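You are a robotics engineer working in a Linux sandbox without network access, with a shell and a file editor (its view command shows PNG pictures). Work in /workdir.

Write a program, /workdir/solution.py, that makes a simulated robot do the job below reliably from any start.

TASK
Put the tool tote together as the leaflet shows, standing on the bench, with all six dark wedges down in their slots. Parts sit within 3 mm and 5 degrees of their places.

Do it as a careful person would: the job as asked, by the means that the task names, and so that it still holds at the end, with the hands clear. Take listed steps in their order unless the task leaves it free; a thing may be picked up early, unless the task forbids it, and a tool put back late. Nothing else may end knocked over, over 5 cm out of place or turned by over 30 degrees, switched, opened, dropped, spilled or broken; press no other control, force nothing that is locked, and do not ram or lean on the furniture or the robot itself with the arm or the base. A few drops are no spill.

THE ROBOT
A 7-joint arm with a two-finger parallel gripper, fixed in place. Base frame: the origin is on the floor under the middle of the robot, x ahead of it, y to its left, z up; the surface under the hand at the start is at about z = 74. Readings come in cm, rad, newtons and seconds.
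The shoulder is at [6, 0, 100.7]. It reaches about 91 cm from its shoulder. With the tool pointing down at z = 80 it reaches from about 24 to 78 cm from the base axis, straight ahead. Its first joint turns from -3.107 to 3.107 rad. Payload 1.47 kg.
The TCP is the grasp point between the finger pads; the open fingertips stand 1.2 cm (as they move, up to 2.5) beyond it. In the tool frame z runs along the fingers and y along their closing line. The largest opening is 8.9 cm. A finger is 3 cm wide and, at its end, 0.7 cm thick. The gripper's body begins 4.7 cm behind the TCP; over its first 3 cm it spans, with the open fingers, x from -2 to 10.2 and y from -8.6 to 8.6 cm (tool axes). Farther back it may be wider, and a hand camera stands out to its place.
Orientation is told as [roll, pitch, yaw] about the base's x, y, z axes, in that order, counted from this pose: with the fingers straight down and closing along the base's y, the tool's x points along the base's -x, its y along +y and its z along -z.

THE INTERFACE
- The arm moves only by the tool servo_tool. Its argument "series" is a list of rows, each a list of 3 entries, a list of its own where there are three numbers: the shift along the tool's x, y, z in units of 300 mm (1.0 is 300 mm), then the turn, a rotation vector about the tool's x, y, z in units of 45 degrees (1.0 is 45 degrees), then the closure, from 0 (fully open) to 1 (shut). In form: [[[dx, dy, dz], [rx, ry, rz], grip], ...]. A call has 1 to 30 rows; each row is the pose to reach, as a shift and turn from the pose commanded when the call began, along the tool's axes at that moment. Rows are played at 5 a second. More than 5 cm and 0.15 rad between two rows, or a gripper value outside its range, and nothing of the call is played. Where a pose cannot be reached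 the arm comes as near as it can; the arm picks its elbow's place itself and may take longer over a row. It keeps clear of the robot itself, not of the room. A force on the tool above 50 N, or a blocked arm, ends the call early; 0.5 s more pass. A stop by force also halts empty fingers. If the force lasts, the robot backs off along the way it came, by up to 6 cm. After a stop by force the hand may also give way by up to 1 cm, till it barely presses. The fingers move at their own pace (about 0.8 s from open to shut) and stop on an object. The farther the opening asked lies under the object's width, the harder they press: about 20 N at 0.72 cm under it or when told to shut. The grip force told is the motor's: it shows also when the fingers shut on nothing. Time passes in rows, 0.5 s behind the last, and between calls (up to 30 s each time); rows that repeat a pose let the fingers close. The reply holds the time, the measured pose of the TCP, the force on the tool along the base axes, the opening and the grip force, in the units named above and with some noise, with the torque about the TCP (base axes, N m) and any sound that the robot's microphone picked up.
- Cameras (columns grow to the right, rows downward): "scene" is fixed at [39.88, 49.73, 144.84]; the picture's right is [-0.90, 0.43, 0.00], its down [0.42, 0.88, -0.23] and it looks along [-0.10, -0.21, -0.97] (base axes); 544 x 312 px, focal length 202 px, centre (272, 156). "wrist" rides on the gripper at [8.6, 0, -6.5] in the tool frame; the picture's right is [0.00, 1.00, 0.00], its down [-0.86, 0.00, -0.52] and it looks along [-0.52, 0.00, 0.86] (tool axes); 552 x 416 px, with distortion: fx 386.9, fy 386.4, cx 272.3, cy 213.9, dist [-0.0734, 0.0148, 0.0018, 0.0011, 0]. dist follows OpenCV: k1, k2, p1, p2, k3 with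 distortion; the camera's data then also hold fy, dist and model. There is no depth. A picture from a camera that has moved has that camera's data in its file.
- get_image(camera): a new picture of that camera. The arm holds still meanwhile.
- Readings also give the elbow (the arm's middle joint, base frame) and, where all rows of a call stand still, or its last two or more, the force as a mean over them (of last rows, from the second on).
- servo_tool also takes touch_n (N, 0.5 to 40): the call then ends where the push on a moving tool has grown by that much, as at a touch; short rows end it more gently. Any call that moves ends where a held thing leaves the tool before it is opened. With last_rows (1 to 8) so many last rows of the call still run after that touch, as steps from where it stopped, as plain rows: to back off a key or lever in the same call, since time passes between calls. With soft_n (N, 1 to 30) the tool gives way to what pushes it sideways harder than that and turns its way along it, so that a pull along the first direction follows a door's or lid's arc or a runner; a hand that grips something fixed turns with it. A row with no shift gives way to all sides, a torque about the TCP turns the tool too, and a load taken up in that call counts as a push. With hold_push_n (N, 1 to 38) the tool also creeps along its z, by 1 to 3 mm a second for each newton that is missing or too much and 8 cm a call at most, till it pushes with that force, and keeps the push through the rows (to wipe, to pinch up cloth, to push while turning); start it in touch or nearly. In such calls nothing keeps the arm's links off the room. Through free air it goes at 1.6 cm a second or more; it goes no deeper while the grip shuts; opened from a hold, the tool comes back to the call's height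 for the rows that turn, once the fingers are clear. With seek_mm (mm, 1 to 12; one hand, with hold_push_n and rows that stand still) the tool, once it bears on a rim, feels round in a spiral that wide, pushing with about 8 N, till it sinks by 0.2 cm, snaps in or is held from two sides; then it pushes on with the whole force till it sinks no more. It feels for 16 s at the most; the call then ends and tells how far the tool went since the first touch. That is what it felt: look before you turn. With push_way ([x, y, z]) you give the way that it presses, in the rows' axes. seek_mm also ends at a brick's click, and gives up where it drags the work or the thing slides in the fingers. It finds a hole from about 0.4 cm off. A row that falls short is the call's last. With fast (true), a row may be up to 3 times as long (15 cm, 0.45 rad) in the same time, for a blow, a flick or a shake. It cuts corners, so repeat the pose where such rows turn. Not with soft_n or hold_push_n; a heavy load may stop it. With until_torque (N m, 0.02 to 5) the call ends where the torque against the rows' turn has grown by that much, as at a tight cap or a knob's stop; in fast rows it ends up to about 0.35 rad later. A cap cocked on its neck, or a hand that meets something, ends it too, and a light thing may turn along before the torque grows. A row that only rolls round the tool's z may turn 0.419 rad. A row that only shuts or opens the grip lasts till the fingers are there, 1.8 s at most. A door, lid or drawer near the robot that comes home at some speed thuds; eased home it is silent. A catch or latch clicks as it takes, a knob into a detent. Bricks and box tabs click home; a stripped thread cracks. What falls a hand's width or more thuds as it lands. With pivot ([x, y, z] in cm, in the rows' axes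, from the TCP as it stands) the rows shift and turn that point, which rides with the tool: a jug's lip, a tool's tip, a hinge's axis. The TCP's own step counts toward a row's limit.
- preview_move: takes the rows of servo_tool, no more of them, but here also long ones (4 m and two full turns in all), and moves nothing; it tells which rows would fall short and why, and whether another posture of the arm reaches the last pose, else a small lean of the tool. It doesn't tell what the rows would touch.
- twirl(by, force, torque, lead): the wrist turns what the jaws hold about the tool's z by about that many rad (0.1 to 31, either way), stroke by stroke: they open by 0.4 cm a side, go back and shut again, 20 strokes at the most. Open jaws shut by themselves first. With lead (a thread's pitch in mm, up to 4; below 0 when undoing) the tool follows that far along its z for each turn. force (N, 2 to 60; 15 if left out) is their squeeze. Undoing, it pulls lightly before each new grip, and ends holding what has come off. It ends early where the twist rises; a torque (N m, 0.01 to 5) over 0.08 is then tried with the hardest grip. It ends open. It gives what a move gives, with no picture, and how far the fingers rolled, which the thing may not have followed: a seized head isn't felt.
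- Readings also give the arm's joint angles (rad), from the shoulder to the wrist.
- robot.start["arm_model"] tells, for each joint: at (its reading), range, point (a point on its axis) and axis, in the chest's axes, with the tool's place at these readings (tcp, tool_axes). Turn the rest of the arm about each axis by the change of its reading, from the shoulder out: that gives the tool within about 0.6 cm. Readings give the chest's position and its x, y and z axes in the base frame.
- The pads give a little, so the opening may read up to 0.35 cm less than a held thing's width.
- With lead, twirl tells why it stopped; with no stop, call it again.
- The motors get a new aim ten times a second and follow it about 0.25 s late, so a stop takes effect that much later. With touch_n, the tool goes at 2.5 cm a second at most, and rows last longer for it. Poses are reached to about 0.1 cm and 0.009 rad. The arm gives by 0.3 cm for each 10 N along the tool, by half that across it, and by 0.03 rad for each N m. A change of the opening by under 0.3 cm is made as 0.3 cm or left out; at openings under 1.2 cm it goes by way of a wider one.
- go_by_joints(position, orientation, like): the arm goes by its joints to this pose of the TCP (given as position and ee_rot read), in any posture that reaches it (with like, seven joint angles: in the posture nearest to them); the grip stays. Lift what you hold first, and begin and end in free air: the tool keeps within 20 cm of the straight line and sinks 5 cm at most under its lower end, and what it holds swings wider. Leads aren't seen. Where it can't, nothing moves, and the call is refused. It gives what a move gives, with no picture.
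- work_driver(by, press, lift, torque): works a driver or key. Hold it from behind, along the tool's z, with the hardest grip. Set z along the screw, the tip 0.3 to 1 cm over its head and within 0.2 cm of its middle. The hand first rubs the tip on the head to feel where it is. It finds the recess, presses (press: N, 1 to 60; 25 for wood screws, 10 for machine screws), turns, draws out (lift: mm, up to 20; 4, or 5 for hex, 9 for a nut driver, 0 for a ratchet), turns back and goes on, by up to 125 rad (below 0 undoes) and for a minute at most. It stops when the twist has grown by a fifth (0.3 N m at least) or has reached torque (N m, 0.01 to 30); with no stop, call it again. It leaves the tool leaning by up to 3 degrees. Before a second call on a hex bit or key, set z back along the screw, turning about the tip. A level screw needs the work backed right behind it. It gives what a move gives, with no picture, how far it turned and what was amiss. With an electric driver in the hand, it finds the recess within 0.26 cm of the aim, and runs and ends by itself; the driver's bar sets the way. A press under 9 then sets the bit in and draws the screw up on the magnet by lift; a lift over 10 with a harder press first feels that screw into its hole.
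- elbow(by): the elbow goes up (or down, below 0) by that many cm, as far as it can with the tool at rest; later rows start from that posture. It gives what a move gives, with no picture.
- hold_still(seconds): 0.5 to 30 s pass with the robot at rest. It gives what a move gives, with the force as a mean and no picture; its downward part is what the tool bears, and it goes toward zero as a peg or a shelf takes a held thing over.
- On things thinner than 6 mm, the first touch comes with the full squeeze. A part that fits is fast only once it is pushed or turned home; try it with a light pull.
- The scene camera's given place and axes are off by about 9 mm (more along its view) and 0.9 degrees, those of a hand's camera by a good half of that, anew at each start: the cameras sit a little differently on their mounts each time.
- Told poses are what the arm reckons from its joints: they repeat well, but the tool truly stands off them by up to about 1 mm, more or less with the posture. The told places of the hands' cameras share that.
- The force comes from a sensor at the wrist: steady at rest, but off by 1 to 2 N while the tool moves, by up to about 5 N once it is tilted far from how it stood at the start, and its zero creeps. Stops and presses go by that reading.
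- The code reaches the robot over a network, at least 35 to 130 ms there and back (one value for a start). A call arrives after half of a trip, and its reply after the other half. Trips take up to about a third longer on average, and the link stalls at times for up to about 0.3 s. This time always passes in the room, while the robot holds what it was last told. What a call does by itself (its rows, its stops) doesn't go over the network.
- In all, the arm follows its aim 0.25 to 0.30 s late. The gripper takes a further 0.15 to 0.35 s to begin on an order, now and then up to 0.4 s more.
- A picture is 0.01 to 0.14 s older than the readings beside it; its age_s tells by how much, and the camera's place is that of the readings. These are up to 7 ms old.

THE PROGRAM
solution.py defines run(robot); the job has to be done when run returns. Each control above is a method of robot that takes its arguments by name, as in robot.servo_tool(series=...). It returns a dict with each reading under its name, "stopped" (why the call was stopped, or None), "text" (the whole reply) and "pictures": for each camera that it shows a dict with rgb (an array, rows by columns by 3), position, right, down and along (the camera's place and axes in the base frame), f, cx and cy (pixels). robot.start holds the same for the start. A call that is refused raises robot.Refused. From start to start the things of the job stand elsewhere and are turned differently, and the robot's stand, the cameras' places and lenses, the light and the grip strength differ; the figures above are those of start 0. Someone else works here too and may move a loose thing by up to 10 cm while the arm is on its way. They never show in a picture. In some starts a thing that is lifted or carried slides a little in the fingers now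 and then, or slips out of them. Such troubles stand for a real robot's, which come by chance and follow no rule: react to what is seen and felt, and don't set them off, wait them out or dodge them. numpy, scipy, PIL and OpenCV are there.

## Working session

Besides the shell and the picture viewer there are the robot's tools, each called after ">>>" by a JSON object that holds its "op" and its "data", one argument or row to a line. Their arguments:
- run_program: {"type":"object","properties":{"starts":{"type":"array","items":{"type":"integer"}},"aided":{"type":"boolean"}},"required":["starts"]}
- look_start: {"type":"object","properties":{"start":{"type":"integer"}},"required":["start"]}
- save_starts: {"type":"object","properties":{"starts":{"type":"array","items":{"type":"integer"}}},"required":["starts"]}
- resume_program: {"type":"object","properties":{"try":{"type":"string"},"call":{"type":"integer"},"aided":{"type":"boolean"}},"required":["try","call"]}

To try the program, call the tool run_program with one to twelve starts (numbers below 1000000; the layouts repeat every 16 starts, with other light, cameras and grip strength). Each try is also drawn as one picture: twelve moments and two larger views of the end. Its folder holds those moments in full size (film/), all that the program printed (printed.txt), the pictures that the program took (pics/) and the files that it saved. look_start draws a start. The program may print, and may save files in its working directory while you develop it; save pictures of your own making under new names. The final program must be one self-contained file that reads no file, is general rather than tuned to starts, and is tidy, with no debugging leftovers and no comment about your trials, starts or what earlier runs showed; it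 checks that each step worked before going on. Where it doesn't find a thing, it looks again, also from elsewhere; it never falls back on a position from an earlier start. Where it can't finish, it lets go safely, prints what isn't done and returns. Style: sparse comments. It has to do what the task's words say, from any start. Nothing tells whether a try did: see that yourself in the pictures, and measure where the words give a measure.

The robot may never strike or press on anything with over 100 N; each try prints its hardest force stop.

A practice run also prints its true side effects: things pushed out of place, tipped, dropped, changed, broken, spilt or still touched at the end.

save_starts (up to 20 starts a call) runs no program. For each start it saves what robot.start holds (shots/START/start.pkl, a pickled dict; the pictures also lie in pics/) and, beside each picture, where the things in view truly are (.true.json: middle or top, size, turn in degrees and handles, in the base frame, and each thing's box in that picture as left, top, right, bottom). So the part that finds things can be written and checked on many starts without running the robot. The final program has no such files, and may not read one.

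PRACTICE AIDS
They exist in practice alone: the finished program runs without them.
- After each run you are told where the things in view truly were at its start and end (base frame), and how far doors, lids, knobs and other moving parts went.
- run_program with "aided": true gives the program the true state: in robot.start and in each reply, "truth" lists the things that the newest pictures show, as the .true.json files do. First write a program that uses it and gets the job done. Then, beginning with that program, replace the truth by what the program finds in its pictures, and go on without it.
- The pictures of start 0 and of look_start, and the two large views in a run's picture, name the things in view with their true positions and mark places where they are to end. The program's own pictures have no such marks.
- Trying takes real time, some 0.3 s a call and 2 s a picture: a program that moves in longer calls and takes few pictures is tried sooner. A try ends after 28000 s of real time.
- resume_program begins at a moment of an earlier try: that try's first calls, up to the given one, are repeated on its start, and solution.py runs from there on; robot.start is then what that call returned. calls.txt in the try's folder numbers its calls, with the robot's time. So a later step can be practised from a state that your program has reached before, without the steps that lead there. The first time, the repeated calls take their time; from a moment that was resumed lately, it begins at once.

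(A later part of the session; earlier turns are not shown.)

```bash
cd /workdir; ./dev.sh "MAX_TROUBLE=14"; rm -rf tmp/src_045; cp -r src tmp/src_045; grep -n '^RESUME\|^MAX_TR' solution.py; cat src/40_bench.py; df -h /workdir | tail -1; du -sh runs
```

```text
2552:RESUME = None
2554:MAX_TROUBLE = 2
2555:MAX_TROUBLE=14

# ---------------------------------------------------------------- the bench

class Chart:
    """A figure for each spot of the ground round the robot."""
    CELL, LOW = 0.5, -130
    SPOTS = floor_grid((LOW, LOW), (-LOW, -LOW), CELL)

    def __init__(self, values):
        self.values = values

    @classmethod
    def cells(cls, points):
        return np.clip(((points[..., :2] - cls.LOW) / cls.CELL + 0.5).astype(int), 0, len(cls.SPOTS) - 1)

    @classmethod
    def covered(cls, outlines):
        image = np.zeros(cls.SPOTS.shape[:2], np.uint8)
        for points in outlines:
            cv2.fillConvexPoly(image, cv2.convexHull(cls.cells(points).astype(np.int32)), 1)
        return image

    @classmethod
    def distances(cls, covered):
        return cls(cv2.distanceTransform(1 - covered, cv2.DIST_L2, 5) * cls.CELL)

    def __call__(self, points):
        cells = self.cells(points)
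        return self.values[cells[..., 1], cells[..., 0]]


def cheapest_way(rates, places, first, last):
    """The cheapest chain of neighbouring cells in a grid, given each cell's place and its cost per cm."""
    cells, edges = np.arange(rates.size).reshape(rates.shape), []
    rates, places = rates.ravel(), places.reshape(rates.size, -1)
    for step in list(itertools.product((-1, 0, 1), repeat=3))[:13]:
        a, b = (cells[tuple(slice(max(0, k), n + min(0, k)) for k, n in zip(way, cells.shape))].ravel()
                for way in (step, np.negative(step)))
        off = places[a] - places[b]
        costs = (norm(off[:, :-1]) + np.abs(off[:, -1]) + 0.01) * (rates[a] + rates[b])
        edges.append(np.c_[costs, a, b][costs < np.inf])
    costs, a, b = np.concatenate(edges).T
    graph = coo_matrix((costs, (a.astype(int), b.astype(int))), (rates.size,) * 2)
    towards, chain = csgraph.dijkstra(graph, False, cells[last], True)[1], [cells[first]]
    while towards[chain[-1]] >= 0:
        chain.append(towards[chain[-1]])
    return [np.unravel_index(cell, cells.shape) for cell in chain] if chain[-1] == cells[last] else None


class Bench:
    """Knows what stands where, and how to get about and look without touching it."""

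    def __init__(self, robot):
        self.arm = Arm(robot)
        self.things, self.level, self.floor = [], 74.0, 0.0
        self.bottom = self.outline = self.square = self.ahead = self.visited = self.fence = None
        self.held = self.hold = self.first_hold = self.width = None
        self.dice, self.unrest = np.random.default_rng(0), 0.0  # unrest grows while things go wrong

    def of(self, shape):
        return [thing for thing in self.things if thing.shape is shape]

    def set_outline(self, points, ahead):
        """The bench reaches at least as far as these points; the key stand lies along its edge."""
        self.square = spin(heading(self.of(STAND)[0].T[:, 0]) * Z) if self.of(STAND) else np.eye(4)
        local = carry(inv(self.square), points)
        rectangle = carry(self.square, box(*np.c_[local.min(0), local.max(0)].ravel()))
        self.outline = rectangle if self.of(STAND) else points
        self.ahead, self.visited = ahead[:2], self.arm.shoulder[None, :2]
        self.widen_fence(points)

    def widen_fence(self, points):
        """The hand keeps off the rack on the right and the wall behind, by staying near where things have stood."""
        left, rays = self.ahead[::-1] * [-1, 1], unit(points - self.arm.shoulder)[:, :2]
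        k = np.arctan2(rays @ left, rays @ self.ahead).argmin()
        self.visited = np.r_[self.visited, points[:, :2], points[:, :2] + 20 * left, [points[k, :2] + 18 * rays[k]]]
        self.fence = ConvexHull(self.visited).equations

    def beyond_fence(self, points):
        return (points[..., :2] @ self.fence[:, :2].T + self.fence[:, 2]).max(-1)

    def room(self, T, opening, most=2.0, floor=0.0):
        """The least gap round the hand at T and what it holds."""
        points = carry(T, np.concatenate([solid.hull for solid in hand(opening)]))
        least = min(points[:, 2].min() - self.level - floor, 11.5 - self.beyond_fence(points).max(), most)
        if self.held:
            least = min(least, carry(T @ self.hold, self.held.shape.hull)[:, 2].min() - self.level + 0.6)
        for thing in self.things:
            if thing is not self.held:
                there = inv(T) @ thing.T
                least = min(least, hand_gap(thing.shape, there, opening, most))
                if self.held:
                    least = min(least, self.held.shape.gap(thing.shape, inv(self.hold) @ there, most))
        return least

    def relief(self, things, margin):
        """How high a point has to be to clear these things by a margin; beyond the fence no height will do."""
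        heights = np.zeros(Chart.SPOTS.shape[:2], np.float32)
        for skin in (thing.skin for thing in things):
            np.maximum.at(heights, tuple(Chart.cells(skin).T[::-1]), skin[:, 2] + margin)
        size = 2 * round(margin / Chart.CELL) + 1
        heights = cv2.dilate(heights, cv2.getStructuringElement(cv2.MORPH_ELLIPSE, (size, size)))
        return Chart(np.where(Chart.distances(Chart.covered([self.visited])).values < 10, heights, 999))

    def low_way(self, goal, opening, headway):
        """Poses that carry what is held low over the bare bench, and round things or this high over them; or None.

        The way is sought over the tool's turn, and its distance and bearing from the robot.
        """
        arm, others = self.arm, [thing for thing in self.things if thing is not self.held]
        centre, ends = arm.shoulder * [1, 1, 0], np.array([arm.T, goal])
        stages = arm.forward(np.linspace(*arm.solve(ends)[0], 120))[0]
        stages[[0, -1]] = ends
        stages = np.array([pose((spin(-heading(T[:3, 3] - centre) * Z) @ T)[:3, :3]) for T in stages])
        turned = np.cumsum([0] + [norm(rotvec(inv(A) @ B)) + 1e-6 for A, B in zip(stages, stages[1:])])
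        picked = np.searchsorted(turned, np.linspace(0, turned[-1], int(turned[-1] / 0.17) + 2))
        end_radii, end_bearings = norm((ends[:, :3, 3] - centre)[:, :2]), heading((ends[:, :3, 3] - centre).T)
        radii, levels = np.union1d(np.arange(22, 80, 2), end_radii), self.level + np.arange(3, 46, 3.0)
        bearings = np.union1d(np.arange(end_bearings.min() - 0.4, end_bearings.max() + 0.4, 0.04), end_bearings)
        turns = np.array([spin(bearing * Z) for bearing in bearings])
        spots = centre + radii[:, None, None] * turns[:, :3, 0]
        reliefs = {margin: self.relief(others, margin) for margin in (1.0, 2.5)}
        nearness = 1 - Chart.distances(Chart.covered(thing.corners for thing in others)).values / 6
        beyond = Chart.distances(Chart.covered([self.outline])).values / 4
        harm = Chart(4 * nearness.clip(0) + 10 * beyond.clip(None, 1))
        rates, places = [], []
        for stage, angle in zip(stages[picked], turned[picked]):
            thing = underside(carry(stage @ self.hold, self.held.shape.skin), 1.5)
            points = np.r_[thing, underside(carry(stage, hand_skin(round(opening, 1))), 1.5)]
            points, sag = spots[:, :, None] + points @ turns[:, :3, :3].transpose(0, 2, 1), -thing[:, 2].min()
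            at_end = np.any([(norm((spots - T[:3, 3])[..., :2]) < 5) & (abs(angle - own) < 0.1)
                             for T, own in zip(ends, turned[[0, -1]])], 0)
            carried = np.arange(points.shape[2]) < len(thing)
            z = np.where(at_end, *((relief(points) - points[..., 2] + carried * max(0, headway - margin)).max(2)
                                   for margin, relief in reliefs.items()))
            z = z.clip(self.level + 2 - points[0, 0, :, 2].min())
            reached = arm.solve([shift(centre + r * X + level * Z) @ stage for r in radii for level in levels])[1]
            reached = reached.reshape(len(radii), 1, -1)
            options = np.where(reached & (levels > z[..., None] - 1.5), levels, np.inf).min(2)
            z = np.where(options < z + 1.5, z, options)
            drop = z - sag - self.level
            rates.append(1 + 0.3 * drop + (0.01 + harm(points[:, :, carried]).max(2)) * (1 + drop / 10))
            places.append(np.dstack([np.full(z.shape, 11 * angle), spots[..., :2], z.clip(None, 999)]))
        places = np.array(places)
        first, last = zip((0, -1), np.searchsorted(radii, end_radii), np.searchsorted(bearings, end_bearings))
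        chain = cheapest_way(np.array(rates), places, first, last)
        if chain is None:
            return None
        stops, way = [shift(places[cell][1:]) @ turns[cell[2]] @ stages[picked[cell[0]]] for cell in chain], [arm.T]
        for A, B in zip([arm.T] + stops, stops + [goal]):
            top = max(A[2, 3], B[2, 3])
            for T in shift((top - A[2, 3]) * Z) @ A, shift((top - B[2, 3]) * Z) @ B, B:
                way += line(way[-1], T, 0.25, 0.02) if np.abs(T - way[-1]).max() > 0.01 else []
        way = way[::5] + [goal]
        way[1:-1] = [blend(B, blend(A, C, 0.5), 0.5) for A, B, C in zip(way, way[1:], way[2:])]
        return way[1:]

    def raised(self, T, z, opening, tight):
        """A pose about over T at this height with a clear way between the two, and its joint angles."""
        inward, rise = unit((self.arm.shoulder - T[:3, 3]) * [1, 1, 0]), max(0, z - T[2, 3])
        back = -T[:3, 2] * [1, 1, 0] * min(rise, 8) / max(0.5, -T[2, 2])
        for lean in 0, back, 5 * np.cross(Z, inward), 5 * np.cross(inward, Z):
            options = np.array([shift(k * inward + lean + rise * Z) @ T for k in (0, 1, 2, 4, 7, 11, 16, -5, -10)])
            q, reached = self.arm.solve(options)
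            top = options[reached.argmax()]
            if reached.any() and all(self.room(P, opening, 0.7) > tight for P in line(T, top, 1.5)):
                return top, q[reached.argmax()]

    def route(self, goal, opening):
        """The lowest clear way, in two parts: up and across by the joints, then down."""
        here = self.arm.T
        tight = min(self.room(here, opening), max(self.room(goal, opening), -0.1), 0.7) - 0.15
        off = goal[:3, 3] - here[:3, 3]
        if (norm(off) < 5 or norm(off[:2]) < 2) and norm(rotvec(inv(here) @ goal)) < 0.3:
            if all(self.room(T, opening, 0.7) > tight for T in line(here, goal)):
                return [], line(here, goal)
        for headway in (2.5 if self.held.shape is WEDGE else 4.0, 1.0) if self.held else ():
            way = self.low_way(goal, opening, headway)
            if way and self.arm.solve(way)[1].all() and all(self.room(T, opening, 0.7) > tight for T in way):
                down = 1 + sum(1 for _ in itertools.takewhile(lambda T: norm((T - goal)[:2, 3]) < 0.3, way[-2::-1]))
                return way[:-down], way[-down:]
        for start in self.ways_out(opening, tight):
            for z in min(here[2, 3], goal[2, 3]) + np.array([0, 1.5, 3, 5, 7, 10, 13, 16, 20, 24, 29, 35]):
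                tops = self.raised(start, z, opening, tight), self.raised(goal, z, opening, tight)
                if None in tops:
                    continue
                (A, qa), (B, qb) = tops
                across = self.arm.between(qa, qb)[1:-1] + [B]
                if all(self.room(T, opening, 1.3, self.floor) > 1.2 for T in across[::-1]):
                    out = [] if start is here else line(here, start, 0.5)
                    return out + line(start, A, 1.5) + [A] + across + [B], line(B, goal, 1.5)
        raise Trouble('no clear way')

    def ways_out(self, opening, tight):
        """Where the hand may begin to rise: where it is, or after a small step out from under something."""
        here = self.arm.T
        yield here
        steps = [size * np.r_[np.cos(turn), np.sin(turn), 0.1]
                 for size in (1.5, 4, 8) for turn in np.arange(8) * np.pi / 4]
        starts = (shift(step) @ here for step in [-4 * here[:3, 2], *steps])
        yield from itertools.islice((
            start for start in starts if self.arm.solve(start)[1][0]
            and all(self.room(T, opening, 0.7) > tight for T in line(here, start, 0.5))
            and self.raised(start, self.level + 24, opening, tight)), 2)

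    def go(self, poses, opening=None, **options):
        """Follows the poses, minding that what is held stays in the fingers."""
        done = self.arm.follow(poses, opening, **options)
        if self.held:
            self.held.T = self.arm.T @ self.hold
            if not done:
                self.arm.force()
            if self.arm.opening < self.width - 0.55:
                thing, self.held = self.held, None
                thing.T = self.arm.measured @ self.hold
                thing.T, thing.lost = shift((self.level - thing.corners[:, 2].min()) * Z) @ thing.T, True
                self.arm.move(shift(3 * Z) @ self.arm.T, touch_n=8)
                raise Trouble(f'the {thing.shape.name} slipped out')
        return done

    def travel(self, goal, opening=None, descend=True):
        arm = self.arm
        if not self.held and abs(arm.joints[2]) > 0.35 and self.room(arm.T, arm.opening, 4) > 3.5:
            with contextlib.suppress(arm.robot.Refused):
                arm.by_joints(arm.T)
        across, down = self.route(goal, max(arm.opening, opening or 0))
        if self.floor:
            across, down = across + down, []
        here = arm.T
        lift = list(itertools.takewhile(lambda T: norm((T - here)[:3, 3]) < 3, across)) if self.held else []
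        if not self.go(lift, touch_n=10):
            self.go(line(arm.T, here, 0.5))
            raise Trouble(f'the {self.held.shape.name} is caught')
        if not self.go(across[len(lift):], opening) or not self.go(down if descend else [], opening, touch_n=12):
            self.go(line(arm.T, shift(2 * Z) @ arm.T))
            raise Trouble('stopped on the way')
        if norm((arm.measured - arm.T)[:3, 3]) > 0.2:
            arm.T = arm.measured

    def rise(self, z):
        """Goes about straight up to this height, if the way is clear."""
        T, opening = self.arm.T, self.arm.opening
        raised = self.raised(T, z, opening, min(self.room(T, opening), 0.7) - 0.15)
        if raised:
            self.go(line(T, raised[0], 1.5), touch_n=12)

    def viewpoint(self, target, distance, azimuth, slant=0.55):
        """A free tool pose from which the camera looks at the target, about as asked."""
        asked = np.array(list(itertools.product(np.arange(-7, 9) * np.pi / 8, (0.1, 0.32, 0.55, 0.8), (1, 1.2, 1.5))))
        asked = asked[np.argsort(np.abs(asked[:, 0]) + 2 * np.abs(asked[:, 1] - slant) + 2 * asked[:, 2])]
        poses = np.array([shift(target) @ spin((azimuth + turn) * Z) @ DOWN @ spin((tilt - 0.544) * -Y)
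                          @ pose(CAMERA[:3, :3]) @ shift(0, 0, -distance * far) @ inv(CAMERA)
                          for turn, tilt, far in asked])
        for T in poses[self.arm.solve(poses)[1]]:
            eye = (T @ CAMERA)[:3, 3]
            spots = target + np.outer(np.linspace(0.2, 1, 40), eye - target)
            if self.room(T, FULL, 2, self.floor) > 1.5 and all(
                    t.lost or t is self.held or t.shape.distance(carry(inv(t.T), spots)).min() > 0.3
                    for t in self.things):
                return T

    def view(self, target, distance, azimuth, slant=0.55):
        T = self.viewpoint(np.asarray(target, float), distance, azimuth, slant)
        if T is None:
            return []
        self.travel(T, FULL)
        return [self.arm.picture()]
/dev/vda        252G  8.4G   73G  11% /
6.5G	runs
```

>>> {"op": "run_program", "data": {
  "starts": [274,304,305,306,307,308,309,310,311,312,313,314]
}}

```text
start 274: the program ran to its end; ended at 3194 s after 6192 calls; force stops 0; side effects: none; picture: runs/045_start274/film.png
truly, at the start (base frame, cm): tote bottom middle [45.6, 49.3, 76.0], turned 129.0 degrees; tote end middle [31.6, 62.6, 82.2], turned -58.0 degrees; tote end middle [65.7, 28.5, 82.2], turned 149.0 degrees; grooved side middle [24.5, 71.0, 76.7], turned 46.0 degrees; grooved side middle [72.3, 22.2, 76.7], turned 60.0 degrees; tote divider middle [17.0, 49.8, 76.0], turned 161.0 degrees; tote divider middle [78.3, 4.9, 76.0], turned -125.0 degrees; handle bar middle [41.5, 34.1, 74.8], turned -31.0 degrees; tusk wedge middle [25.3, 64.6, 76.1], turned 127.0 degrees; tusk wedge middle [29.2, 47.3, 76.1], turned -89.0 degrees; tusk wedge middle [57.5, 33.2, 76.1], turned -151.0 degrees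; tusk wedge middle [25.0, 54.5, 76.1], turned 25.0 degrees; tusk wedge middle [64.2, 39.0, 76.1], turned -61.0 degrees; tusk wedge middle [54.6, 16.5, 76.1], turned -71.0 degrees; key stand middle [32.7, 29.9, 75.4], turned -45.0 degrees
truly, at the end (base frame, cm): tote bottom middle [46.8, 47.8, 76.0], turned 139.0 degrees; tote end middle [38.7, 54.7, 82.2], turned -41.0 degrees; tote end middle [55.0, 40.8, 82.2], turned 139.0 degrees; grooved side middle [24.5, 71.0, 76.7], turned 46.0 degrees; grooved side middle [72.3, 22.2, 76.7], turned 60.0 degrees; tote divider middle [17.0, 49.8, 76.0], turned 161.0 degrees; tote divider middle [78.3, 4.9, 76.0], turned -125.0 degrees; handle bar middle [42.5, 31.9, 74.8], turned -45.0 degrees; tusk wedge middle [25.3, 64.6, 76.1], turned 127.0 degrees; tusk wedge middle [36.0, 53.7, 77.9], turned -38.0 degrees; tusk wedge middle [57.7, 41.9, 77.9], turned 139.0 degrees; tusk wedge middle [39.1, 57.7, 80.1], turned -45.0 degrees; tusk wedge middle [59.1, 10.9, 76.1], turned 135.0 degrees; tusk wedge middle [54.3, 37.9, 77.9], turned -41.0 degrees; key stand middle [32.7, 29.9, 75.4], turned -45.0 degrees; leaflet middle [70.5, 60.1, 87.3], turned -51.0 degrees
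Trying again: things have moved.
Trying again: things have moved.
Trying again: things have moved.
Trying again: things have moved.
Trying again: things have moved.
Trying again: things have moved.
Trying again: things have moved.
Trying again: no grip on the wedge.
Trying again: no grip on the wedge.
Trying again: the fingers met something.
Trying again: a wedge is not to be seen.
Trying again: the wedge cannot be moved.
Trying again: the wedge cannot be moved.
seated 5 cpu 1129

start 304: the program ran to its end; ended at 1841 s after 940 calls; force stops 0; side effects: none; picture: runs/045_start304/film.png
truly, at the start (base frame, cm): tote bottom middle [51.6, 35.4, 76.0], turned -54.0 degrees; tote end middle [37.3, 60.6, 82.2], turned -43.0 degrees; tote end middle [72.5, 29.3, 82.2], turned 135.0 degrees; grooved side middle [30.4, 65.2, 76.7], turned 42.0 degrees; grooved side middle [68.6, 17.5, 76.7], turned 48.0 degrees; tote divider middle [53.5, 48.0, 76.0], turned 138.0 degrees; tote divider middle [74.7, 8.4, 76.0], turned -147.0 degrees; handle bar middle [42.4, 28.4, 74.8], turned -50.0 degrees; tusk wedge middle [40.2, 53.1, 76.1], turned -76.0 degrees; tusk wedge middle [23.3, 46.3, 76.1], turned 10.0 degrees; tusk wedge middle [25.9, 43.2, 76.1], turned -35.0 degrees; tusk wedge middle [54.0, 15.2, 76.1], turned 167.0 degrees; tusk wedge middle [30.5, 46.4, 76.1], turned -154.0 degrees; tusk wedge middle [57.3, 9.5, 76.1], turned 5.0 degrees; key stand middle [36.2, 26.3, 75.4], turned -45.0 degrees
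truly, at the end (base frame, cm): tote bottom middle [51.9, 34.1, 76.0], turned -55.0 degrees; tote end middle [45.6, 42.9, 82.2], turned -55.0 degrees; grooved side middle [47.4, 30.7, 79.3], turned -55.0 degrees; grooved side middle [56.5, 37.2, 79.3], turned 125.0 degrees; tote divider middle [50.0, 36.8, 80.0], turned 35.0 degrees; tote divider middle [54.0, 31.3, 80.0], turned -145.0 degrees; handle bar middle [51.9, 34.1, 88.2], turned -54.0 degrees; tusk wedge middle [47.0, 45.5, 77.9], turned -55.0 degrees; tusk wedge middle [44.8, 43.9, 88.9], turned -55.0 degrees; tusk wedge middle [42.7, 42.5, 77.9], turned -55.0 degrees; leaflet middle [64.6, 62.5, 87.3], turned -51.0 degrees; key stand middle [36.2, 26.3, 75.4], turned -45.0 degrees
Trying again: the end slipped out.
The tote is assembled.
seated 13 cpu 313

start 305: the program ran to its end; ended at 1557 s after 816 calls; force stops 0; side effects: none; picture: runs/045_start305/film.png
truly, at the start (base frame, cm): tote bottom middle [55.5, 32.8, 76.0], turned -56.0 degrees; tote end middle [44.4, 55.4, 82.2], turned -46.0 degrees; tote end middle [78.9, 22.1, 82.2], turned 137.0 degrees; grooved side middle [38.9, 56.9, 76.7], turned 41.0 degrees; grooved side middle [76.1, 8.9, 76.7], turned 42.0 degrees; tote divider middle [32.5, 57.8, 76.0], turned 39.0 degrees; tote divider middle [85.7, 5.3, 76.0], turned 48.0 degrees; handle bar middle [72.9, 23.8, 74.8], turned -136.0 degrees; tusk wedge middle [66.1, 46.4, 76.1], turned 43.0 degrees; tusk wedge middle [33.5, 42.6, 76.1], turned -71.0 degrees; tusk wedge middle [53.1, 50.2, 76.1], turned 44.0 degrees; tusk wedge middle [29.6, 33.5, 76.1], turned -119.0 degrees; tusk wedge middle [67.6, 12.7, 76.1], turned 130.0 degrees; tusk wedge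 middle [65.6, 38.5, 76.1], turned -12.0 degrees
truly, at the end (base frame, cm): tote bottom middle [55.3, 32.7, 76.0], turned -55.0 degrees; tote end middle [49.2, 41.6, 82.2], turned -56.0 degrees; tote end middle [61.4, 23.8, 82.2], turned 125.0 degrees; grooved side middle [59.9, 35.9, 79.3], turned 125.0 degrees; grooved side middle [50.8, 29.3, 79.2], turned -55.0 degrees; tote divider middle [53.4, 35.3, 80.0], turned 35.0 degrees; tote divider middle [57.3, 29.8, 80.0], turned -145.0 degrees; handle bar middle [55.3, 32.7, 88.2], turned 125.0 degrees; tusk wedge middle [50.5, 44.1, 77.9], turned -56.0 degrees; tusk wedge middle [46.3, 41.2, 77.9], turned -56.0 degrees; tusk wedge middle [48.4, 42.7, 88.9], turned -55.0 degrees; tusk wedge middle [62.2, 22.8, 88.9], turned -54.0 degrees; key stand middle [46.8, 22.8, 75.4], turned -45.0 degrees; leaflet middle [76.5, 57.7, 87.3], turned -48.0 degrees
The tote is assembled.
seated 13 cpu 231

start 306: the program ran to its end; ended at 1526 s after 816 calls; force stops 0; side effects: none; picture: runs/045_start306/film.png
truly, at the start (base frame, cm): tote bottom middle [45.6, 49.3, 76.0], turned 129.0 degrees; tote end middle [31.6, 62.6, 82.2], turned -58.0 degrees; tote end middle [65.7, 28.5, 82.2], turned 149.0 degrees; grooved side middle [24.5, 71.0, 76.7], turned 46.0 degrees; grooved side middle [72.3, 22.2, 76.7], turned 60.0 degrees; tote divider middle [17.0, 49.8, 76.0], turned 161.0 degrees; tote divider middle [78.3, 4.9, 76.0], turned -125.0 degrees; handle bar middle [41.5, 34.1, 74.8], turned -31.0 degrees; tusk wedge middle [25.3, 64.6, 76.1], turned 127.0 degrees; tusk wedge middle [29.2, 47.3, 76.1], turned -89.0 degrees; tusk wedge middle [57.5, 33.2, 76.1], turned -151.0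 degrees; tusk wedge middle [25.0, 54.5, 76.1], turned 25.0 degrees; tusk wedge middle [54.6, 16.5, 76.1], turned -71.0 degrees; key stand middle [32.7, 29.9, 75.4], turned -45.0 degrees
truly, at the end (base frame, cm): tote bottom middle [46.6, 47.9, 76.0], turned 140.0 degrees; tote end middle [38.5, 54.8, 82.2], turned -40.0 degrees; tote end middle [54.9, 40.8, 82.2], turned 140.0 degrees; grooved side middle [43.0, 43.6, 79.3], turned -40.0 degrees; grooved side middle [50.3, 52.2, 79.3], turned 140.0 degrees; tote divider middle [44.0, 50.1, 80.0], turned -130.0 degrees; tote divider middle [49.2, 45.7, 80.0], turned 50.0 degrees; handle bar middle [46.7, 47.8, 88.2], turned -40.0 degrees; tusk wedge middle [37.5, 55.7, 88.9], turned 140.0 degrees; tusk wedge middle [35.8, 53.8, 77.9], turned -41.0 degrees; leaflet middle [70.5, 60.1, 87.3], turned -51.0 degrees; key stand middle [32.7, 29.9, 75.4], turned -45.0 degrees
The tote is assembled.
seated 13 cpu 234

start 307: the program ran to its end; ended at 1899 s after 964 calls; force stops 0; side effects: none; picture: runs/045_start307/film.png
truly, at the start (base frame, cm): tote bottom middle [51.1, 37.4, 76.0], turned 141.0 degrees; tote end middle [33.2, 58.0, 82.2], turned -35.0 degrees; tote end middle [67.0, 22.7, 82.2], turned 121.0 degrees; grooved side middle [24.2, 63.6, 76.7], turned 40.0 degrees; grooved side middle [75.0, 18.4, 76.7], turned 62.0 degrees; tote divider middle [9.9, 45.3, 76.0], turned 137.0 degrees; tote divider middle [47.0, 27.3, 76.0], turned -42.0 degrees; handle bar middle [37.8, 25.2, 74.8], turned -46.0 degrees; tusk wedge middle [39.3, 51.6, 76.1], turned 106.0 degrees; tusk wedge middle [54.1, 12.5, 76.1], turned -50.0 degrees; tusk wedge middle [29.6, 40.3, 76.1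], turned -92.0 degrees; tusk wedge middle [36.4, 48.2, 76.1], turned 16.0 degrees; tusk wedge middle [31.0, 45.6, 76.1], turned 69.0 degrees; tusk wedge middle [47.2, 8.9, 76.1], turned -70.0 degrees; key stand middle [32.7, 22.8, 75.4], turned -45.0 degrees
truly, at the end (base frame, cm): tote bottom middle [50.7, 37.7, 76.0], turned 140.0 degrees; tote end middle [42.4, 44.6, 82.2], turned -40.0 degrees; tote end middle [59.1, 30.8, 82.2], turned 140.0 degrees; grooved side middle [47.0, 33.5, 79.3], turned -40.0 degrees; grooved side middle [54.2, 42.1, 79.3], turned 140.0 degrees; tote divider middle [48.0, 40.0, 80.0], turned 51.0 degrees; tote divider middle [53.2, 35.7, 80.0], turned -129.0 degrees; handle bar middle [50.7, 37.7, 88.2], turned -40.0 degrees; tusk wedge middle [43.0, 47.4, 77.9], turned 140.0 degrees; tusk wedge middle [39.7, 43.4, 77.9], turned -40.0 degrees; tusk wedge middle [41.4, 45.4, 88.9], turned 140.0 degrees; tusk wedge middle [60.1, 30.0, 88.9], turned -40.0 degrees; leaflet middle [62.9, 55.1, 87.3], turned -44.0 degrees; key stand middle [32.7, 22.8, 75.4], turned -45.0 degrees
Trying again: the end slipped out.
Trying again: the wedge slipped out.
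Trying again: the side has slid in the fingers.
The tote is assembled.
seated 13 cpu 313

start 308: the program ran to its end; ended at 1554 s after 797 calls; force stops 0; side effects: none; picture: runs/045_start308/film.png
truly, at the start (base frame, cm): tote bottom middle [43.8, 39.4, 76.0], turned -65.0 degrees; tote end middle [30.3, 53.0, 82.2], turned -47.0 degrees; tote end middle [67.0, 20.7, 82.2], turned 131.0 degrees; grooved side middle [25.3, 57.3, 76.7], turned 58.0 degrees; grooved side middle [74.0, 17.6, 76.7], turned 43.0 degrees; tote divider middle [9.0, 47.8, 76.0], turned 63.0 degrees; tote divider middle [55.0, 10.8, 76.0], turned -137.0 degrees; handle bar middle [28.1, 29.2, 74.8], turned 141.0 degrees; tusk wedge middle [13.1, 32.5, 76.1], turned 177.0 degrees; tusk wedge middle [17.6, 44.2, 76.1], turned 76.0 degrees; tusk wedge middle [30.7, 34.4, 76.1], turned 61.0 degrees; tusk wedge middle [35.6, 29.7, 76.1], turned 93.0 degrees; tusk wedge middle [45.8, 19.4, 76.1], turned -152.0 degrees; tusk wedge middle [47.8, 0.9, 76.1], turned -156.0 degrees; key stand middle [29.1, 19.2, 75.4], turned -45.0 degrees
truly, at the end (base frame, cm): tote bottom middle [44.4, 37.9, 76.0], turned -58.0 degrees; tote end middle [38.7, 47.1, 82.2], turned -58.0 degrees; tote end middle [50.0, 28.7, 82.2], turned 122.0 degrees; grooved side middle [49.2, 40.8, 79.3], turned 122.0 degrees; grooved side middle [39.6, 34.9, 79.3], turned -58.0 degrees; tote divider middle [42.7, 40.8, 80.0], turned 32.0 degrees; tote divider middle [46.2, 35.0, 80.0], turned -148.0 degrees; handle bar middle [44.4, 37.9, 88.2], turned 122.0 degrees; tusk wedge middle [50.7, 27.6, 88.9], turned 122.0 degrees; tusk wedge middle [40.3, 49.6, 77.9], turned 122.0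 degrees; tusk wedge middle [35.9, 46.9, 77.9], turned 122.0 degrees; tusk wedge middle [38.0, 48.2, 88.9], turned 122.0 degrees; leaflet middle [61.1, 57.5, 87.3], turned -38.0 degrees; key stand middle [29.1, 19.2, 75.4], turned -45.0 degrees
The tote is assembled.
seated 13 cpu 243

start 309: the program ran to its end; ended at 2160 s after 1020 calls; force stops 0; side effects: none; picture: runs/045_start309/film.png
truly, at the start (base frame, cm): tote bottom middle [46.0, 29.0, 76.0], turned -45.0 degrees; tote end middle [31.3, 47.1, 82.2], turned -57.0 degrees; tote end middle [62.0, 17.2, 82.2], turned 143.0 degrees; grooved side middle [22.0, 49.2, 76.7], turned 48.0 degrees; grooved side middle [74.8, 16.2, 76.7], turned 44.0 degrees; tote divider middle [17.9, 52.4, 76.0], turned 59.0 degrees; tote divider middle [63.0, -4.2, 76.0], turned 30.0 degrees; handle bar middle [37.3, 18.5, 74.8], turned -47.0 degrees; tusk wedge middle [31.0, 38.0, 76.1], turned 1.0 degrees; tusk wedge middle [45.9, 39.3, 76.1], turned 51.0 degrees; tusk wedge middle [58.4, 34.9, 76.1], turned 145.0 degrees; tusk wedge middle [15.4, 37.5, 76.1], turned 146.0 degrees; tusk wedge middle [45.9, 17.2, 76.1], turned 92.0 degrees; tusk wedge middle [54.2, 1.4, 76.1], turned -127.0 degrees; key stand middle [32.7, 15.7, 75.4], turned -45.0 degrees
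truly, at the end (base frame, cm): tote bottom middle [46.7, 27.6, 76.0], turned -44.0 degrees; tote end middle [38.9, 35.1, 82.2], turned -44.0 degrees; tote end middle [54.5, 20.0, 82.2], turned 136.0 degrees; grooved side middle [42.7, 23.7, 79.3], turned -44.0 degrees; grooved side middle [50.5, 31.7, 79.3], turned 136.0 degrees; tote divider middle [44.2, 30.0, 80.0], turned 46.0 degrees; tote divider middle [49.1, 25.3, 80.0], turned 46.0 degrees; handle bar middle [46.7, 27.6, 88.2], turned -44.0 degrees; tusk wedge middle [39.8, 37.9, 77.9], turned 136.0 degrees; tusk wedge middle [38.0, 36.0, 88.9], turned 136.0 degrees; key stand middle [32.7, 15.7, 75.4], turned -45.0 degrees; leaflet middle [63.3, 54.5, 87.3], turned -44.0 degrees
Trying again: the end slipped out.
Trying again: things have moved.
Trying again: the end cannot be moved.
Trying again: the end cannot be moved.
Trying again: the tote has moved.
The tote is assembled.
seated 13 cpu 350

start 310: the program ran to its end; ended at 2054 s after 1048 calls; force stops 0; side effects: none; picture: runs/045_start310/film.png
truly, at the start (base frame, cm): tote bottom middle [47.2, 5.7, 76.0], turned -91.0 degrees; tote end middle [55.4, 27.7, 82.2], turned -77.0 degrees; tote end middle [56.8, -15.5, 82.2], turned 96.0 degrees; grooved side middle [49.3, 35.7, 76.7], turned 1.0 degrees; grooved side middle [38.9, -29.5, 76.7], turned -9.0 degrees; tote divider middle [56.3, 3.4, 76.0], turned 82.0 degrees; tote divider middle [71.4, -31.3, 76.0], turned 35.0 degrees; handle bar middle [36.8, -0.7, 74.8], turned -90.0 degrees; tusk wedge middle [31.8, 33.1, 76.1], turned 127.0 degrees; tusk wedge middle [24.6, -2.7, 76.1], turned 43.0 degrees; tusk wedge middle [58.7, 12.5, 76.1], turned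 -35.0 degrees; tusk wedge middle [39.1, 24.6, 76.1], turned 142.0 degrees; tusk wedge middle [32.4, 27.1, 76.1], turned 64.0 degrees; tusk wedge middle [41.0, -15.1, 76.1], turned 135.0 degrees; key stand middle [29.2, 3.0, 75.4], turned -90.0 degrees
truly, at the end (base frame, cm): tote bottom middle [46.2, 10.0, 76.0], turned -93.0 degrees; tote end middle [46.8, 20.8, 82.2], turned -93.0 degrees; tote end middle [45.6, -0.8, 82.2], turned 87.0 degrees; grooved side middle [51.8, 9.9, 79.3], turned 87.0 degrees; grooved side middle [40.6, 10.5, 79.3], turned -93.0 degrees; tote divider middle [46.5, 13.6, 80.0], turned -3.0 degrees; tote divider middle [46.0, 6.8, 80.0], turned 177.0 degrees; handle bar middle [46.2, 10.0, 88.2], turned 87.0 degrees; tusk wedge middle [46.9, 22.1, 88.9], turned -93.0 degrees; tusk wedge middle [44.3, 22.3, 77.9], turned -93.0 degrees; tusk wedge middle [49.5, 22.0, 77.9], turned 87.0 degrees; tusk wedge middle [45.5, -2.1, 88.9], turned 87.0 degrees; leaflet middle [74.4, 13.3, 87.3], turned -91.0 degrees; key stand middle [29.2, 3.0, 75.4], turned -90.0 degrees
Trying again: the wedge slipped out.
Trying again: the wedge slipped out.
Trying again: the divider sticks.
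Trying again: the tote has moved.
The tote is assembled.
seated 13 cpu 252

start 311: the program ran to its end; ended at 1589 s after 847 calls; force stops 0; side effects: none; picture: runs/045_start311/film.png
truly, at the start (base frame, cm): tote bottom middle [49.3, 42.3, 76.0], turned -49.0 degrees; tote end middle [24.8, 57.6, 82.2], turned -38.0 degrees; tote end middle [70.0, 31.7, 82.2], turned 139.0 degrees; grooved side middle [28.4, 69.8, 76.7], turned 44.0 degrees; grooved side middle [74.3, 26.5, 76.7], turned 57.0 degrees; tote divider middle [35.5, 43.4, 76.0], turned -40.0 degrees; tote divider middle [60.2, 17.6, 76.0], turned -69.0 degrees; handle bar middle [32.9, 31.8, 74.8], turned -46.0 degrees; tusk wedge middle [26.7, 44.2, 76.1], turned -58.0 degrees; tusk wedge middle [19.6, 44.8, 76.1], turned 128.0 degrees; tusk wedge middle [9.8, 57.5, 76.1], turned -118.0 degrees; tusk wedge middle [46.9, 30.6, 76.1], turned 16.0 degrees; tusk wedge middle [40.2, 33.4, 76.1], turned -48.0 degrees; tusk wedge middle [49.8, 15.6, 76.1], turned 12.0 degrees; key stand middle [29.1, 26.3, 75.4], turned -45.0 degrees; leaflet middle [60.5, 58.2, 87.3], turned -45.0 degrees
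truly, at the end (base frame, cm): tote bottom middle [49.2, 42.2, 76.0], turned -49.0 degrees; tote end middle [42.1, 50.4, 82.2], turned -49.0 degrees; tote end middle [56.3, 34.1, 82.2], turned 131.0 degrees; grooved side middle [44.9, 38.6, 79.3], turned -49.0 degrees; grooved side middle [53.4, 46.0, 79.3], turned 131.0 degrees; tote divider middle [46.9, 44.8, 80.0], turned 41.0 degrees; tote divider middle [51.4, 39.7, 80.0], turned -139.0 degrees; handle bar middle [49.2, 42.2, 88.2], turned -49.0 degrees; tusk wedge middle [39.3, 49.7, 77.9], turned -49.0 degrees; tusk wedge middle [43.2, 53.1, 77.9], turned 131.0 degrees; tusk wedge middle [41.3, 51.4, 88.9], turned -49.0 degrees; tusk wedge middle [57.2, 33.1, 88.9], turned -49.0 degrees; leaflet middle [60.5, 58.2, 87.3], turned -45.0 degrees; key stand middle [29.1, 26.3, 75.4], turned -45.0 degrees
The tote is assembled.
seated 13 cpu 230

start 312: the program ran to its end; ended at 2171 s after 996 calls; force stops 0; side effects: none; picture: runs/045_start312/film.png
truly, at the start (base frame, cm): tote bottom middle [51.7, 41.2, 76.0], turned 110.0 degrees; tote end middle [36.0, 53.1, 82.2], turned -47.0 degrees; tote end middle [72.7, 21.8, 82.2], turned 135.0 degrees; grooved side middle [33.9, 59.7, 76.7], turned 49.0 degrees; grooved side middle [72.3, 13.2, 76.7], turned 43.0 degrees; tote divider middle [28.3, 61.6, 76.0], turned -154.0 degrees; tote divider middle [70.6, 0.0, 76.0], turned -88.0 degrees; handle bar middle [46.4, 24.8, 74.8], turned -50.0 degrees; tusk wedge middle [55.1, 9.4, 76.1], turned -169.0 degrees; tusk wedge middle [61.8, 12.3, 76.1], turned -22.0 degrees; tusk wedge middle [30.8, 41.4, 76.1], turned -43.0 degrees; tusk wedge middle [60.4, 19.1, 76.1], turned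 -146.0 degrees; tusk wedge middle [57.4, 3.9, 76.1], turned -135.0 degrees; tusk wedge middle [74.0, 8.1, 76.1], turned 73.0 degrees; key stand middle [39.7, 22.8, 75.4], turned -45.0 degrees; leaflet middle [77.5, 49.4, 87.3], turned -40.0 degrees
truly, at the end (base frame, cm): tote bottom middle [50.7, 39.4, 76.0], turned 122.0 degrees; tote end middle [45.0, 48.5, 82.2], turned -57.0 degrees; grooved side middle [55.6, 42.3, 79.2], turned 122.0 degrees; grooved side middle [46.0, 36.4, 79.3], turned -58.0 degrees; tote divider middle [49.0, 42.2, 80.0], turned -148.0 degrees; tote divider middle [52.6, 36.5, 80.0], turned -148.0 degrees; handle bar middle [50.7, 39.4, 88.2], turned -58.0 degrees; tusk wedge middle [46.4, 51.1, 77.9], turned -57.0 degrees; tusk wedge middle [42.1, 48.3, 77.9], turned -57.0 degrees; tusk wedge middle [44.2, 49.7, 88.9], turned 122.0 degrees; leaflet middle [77.5, 49.4, 87.3], turned -40.0 degrees; key stand middle [39.8, 22.4, 75.4], turned -45.0 degrees
Trying again: the handle bar slipped out.
Trying again: the wedge slipped out.
Trying again: the side has slid in the fingers.
Trying again: the side has slid in the fingers.
The tote is assembled.
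seated 13 cpu 426

start 313: the program ran to its end; ended at 1458 s after 778 calls; force stops 0; side effects: none; picture: runs/045_start313/film.png
truly, at the start (base frame, cm): tote bottom middle [53.1, -9.2, 76.0], turned 117.0 degrees; tote end middle [51.0, 15.3, 82.2], turned -89.0 degrees; tote end middle [51.0, -30.4, 82.2], turned 108.0 degrees; grooved side middle [38.1, 23.0, 76.7], turned -4.0 degrees; grooved side middle [54.0, -39.4, 76.7], turned -1.0 degrees; tote divider middle [47.5, 9.4, 76.0], turned 14.0 degrees; tote divider middle [50.8, -43.9, 76.0], turned 16.0 degrees; handle bar middle [38.6, -20.0, 74.8], turned -91.0 degrees; tusk wedge middle [32.8, 15.0, 76.1], turned -46.0 degrees; tusk wedge middle [39.1, 9.6, 76.1], turned 137.0 degrees; tusk wedge middle [28.5, -35.9, 76.1], turned 124.0 degrees; tusk wedge middle [34.1, -18.4, 76.1], turned -144.0 degrees; tusk wedge middle [34.3, 10.5, 76.1], turned 82.0 degrees; tusk wedge middle [35.5, -44.8, 76.1], turned -35.0 degrees; key stand middle [29.2, -7.0, 75.4], turned -90.0 degrees
truly, at the end (base frame, cm): tote bottom middle [52.9, -9.1, 76.0], turned 106.0 degrees; tote end middle [49.9, 1.3, 82.2], turned -74.0 degrees; tote end middle [55.9, -19.4, 82.2], turned 106.0 degrees; grooved side middle [47.6, -10.7, 79.3], turned -74.0 degrees; grooved side middle [58.3, -7.5, 79.3], turned 106.0 degrees; tote divider middle [52.0, -5.8, 80.0], turned 16.0 degrees; tote divider middle [53.9, -12.3, 80.0], turned 16.0 degrees; handle bar middle [52.9, -9.0, 88.2], turned 106.0 degrees; tusk wedge middle [49.5, 2.6, 88.9], turned 106.0 degrees; tusk wedge middle [53.8, -21.4, 77.9], turned 106.0 degrees; tusk wedge middle [58.9, -20.0, 77.9], turned 106.0 degrees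; tusk wedge middle [56.3, -20.6, 88.9], turned -74.0 degrees; leaflet middle [77.9, -10.4, 87.3], turned -91.0 degrees; key stand middle [29.2, -7.0, 75.4], turned -90.0 degrees
The tote is assembled.
seated 13 cpu 243

start 314: the program ran to its end; ended at 1672 s after 915 calls; force stops 0; side effects: none; picture: runs/045_start314/film.png
truly, at the start (base frame, cm): tote bottom middle [39.9, 39.6, 76.0], turned -37.0 degrees; tote end middle [27.4, 57.5, 82.2], turned -15.0 degrees; tote end middle [59.8, 31.9, 82.2], turned 143.0 degrees; grooved side middle [28.2, 71.8, 76.7], turned 33.0 degrees; grooved side middle [57.4, 16.5, 76.7], turned 34.0 degrees; tote divider middle [13.6, 60.6, 76.0], turned -28.0 degrees; tote divider middle [83.4, 26.7, 76.0], turned 77.0 degrees; handle bar middle [29.5, 35.5, 74.8], turned -45.0 degrees; tusk wedge middle [41.0, 11.7, 76.1], turned 127.0 degrees; tusk wedge middle [54.3, 42.1, 76.1], turned -14.0 degrees; tusk wedge middle [38.7, 15.5, 76.1], turned -136.0 degrees; key stand middle [25.6, 29.9, 75.4], turned -45.0 degrees
truly, at the end (base frame, cm): tote bottom middle [39.4, 39.1, 76.0], turned -39.0 degrees; tote end middle [30.9, 45.9, 82.2], turned -40.0 degrees; tote end middle [47.8, 32.4, 82.2], turned 142.0 degrees; grooved side middle [42.9, 43.5, 79.3], turned 141.0 degrees; grooved side middle [36.0, 34.6, 79.2], turned -38.0 degrees; tote divider middle [36.8, 41.2, 80.0], turned 52.0 degrees; tote divider middle [42.1, 36.9, 80.0], turned -128.0 degrees; handle bar middle [39.3, 39.2, 88.2], turned 141.0 degrees; tusk wedge middle [29.9, 46.7, 88.9], turned -40.0 degrees; key stand middle [25.6, 29.9, 75.4], turned -45.0 degrees; leaflet middle [59.7, 62.0, 87.3], turned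 -40.0 degrees
Trying again: the divider sticks.
Trying again: things have moved.
The tote is assembled.
seated 13 cpu 209
```

```bash
cd /workdir; cat build.sh; ls; ls src; ls runs | tail; wc -l solution.py
```

```text
#!/bin/bash
cd /workdir; cat src/[1-9]*.py > solution.py; cp solution.py tmp/sol.py
for f in "$@"; do cat $f >> solution.py; done
build.sh
dev.sh
pics
runs
shots
solution.py
src
start0
tmp
10_geom.py
20_vision.py
30_arm.py
40_bench.py
45_lookout.py
50_plan.py
60_job.py
x_base.py
045_start305
045_start306
045_start307
045_start308
045_start309
045_start310
045_start311
045_start312
045_start313
045_start314
2693 solution.py
```

```bash
cd /workdir; export OMP_NUM_THREADS=1; cat tmp/fin.py; cat tmp/lg.sh; cat tmp/L.py; python3 tmp/fin.py 045 4
```

```text
import sys,glob,cv2,numpy as np,re
run=sys.argv[1]; k=int(sys.argv[2]) if len(sys.argv)>2 else 2
rows=[]
for d in sorted(glob.glob(f'runs/{run}_start*')):
    fs=sorted(glob.glob(d+'/pics/*wrist.png'),key=lambda f:int(re.search(r'(\d+)_wrist',f)[1]))[-k:]
    ims=[cv2.resize(cv2.imread(f),(368,277),interpolation=cv2.INTER_AREA) for f in fs]
    cv2.putText(ims[0],d.split('start')[1],(5,22),0,.7,(0,0,255),2); rows.append(np.hstack(ims))
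per=max(1,4//k)
while len(rows)%per: rows.append(rows[0]*0)
rows=[np.hstack(rows[i:i+per]) for i in range(0,len(rows),per)]
cv2.imwrite('tmp/v.png',np.vstack(rows))
#!/bin/bash
# lg.sh run lo hi [width]
sed 's/stopped in row/row/; s/the force on the tool changed by as much as was asked.*/touch/; s/the commanded pose.*//; s/servo_tool //' /workdir/runs/$1*/log.txt | awk -v lo=$2 -v hi=$3 '$1>=lo && $1<=hi' | cut -c1-${4:-175}
import sys,cv2,glob,numpy as np
d=glob.glob('runs/%s*'%sys.argv[1])[0]; ims=[cv2.imread('%s/L%04d.jpg'%(d,int(n))) for n in sys.argv[2:]]
if len(ims)>1: ims=[cv2.resize(i,None,fx=.72,fy=.72,interpolation=cv2.INTER_AREA) for i in ims]; ims+=[ims[0]*0]*(len(ims)%2); ims=[np.hstack(ims[i:i+2]) for i in range(0,len(ims),2)]
cv2.imwrite('tmp/v.png',np.vstack(ims))
```

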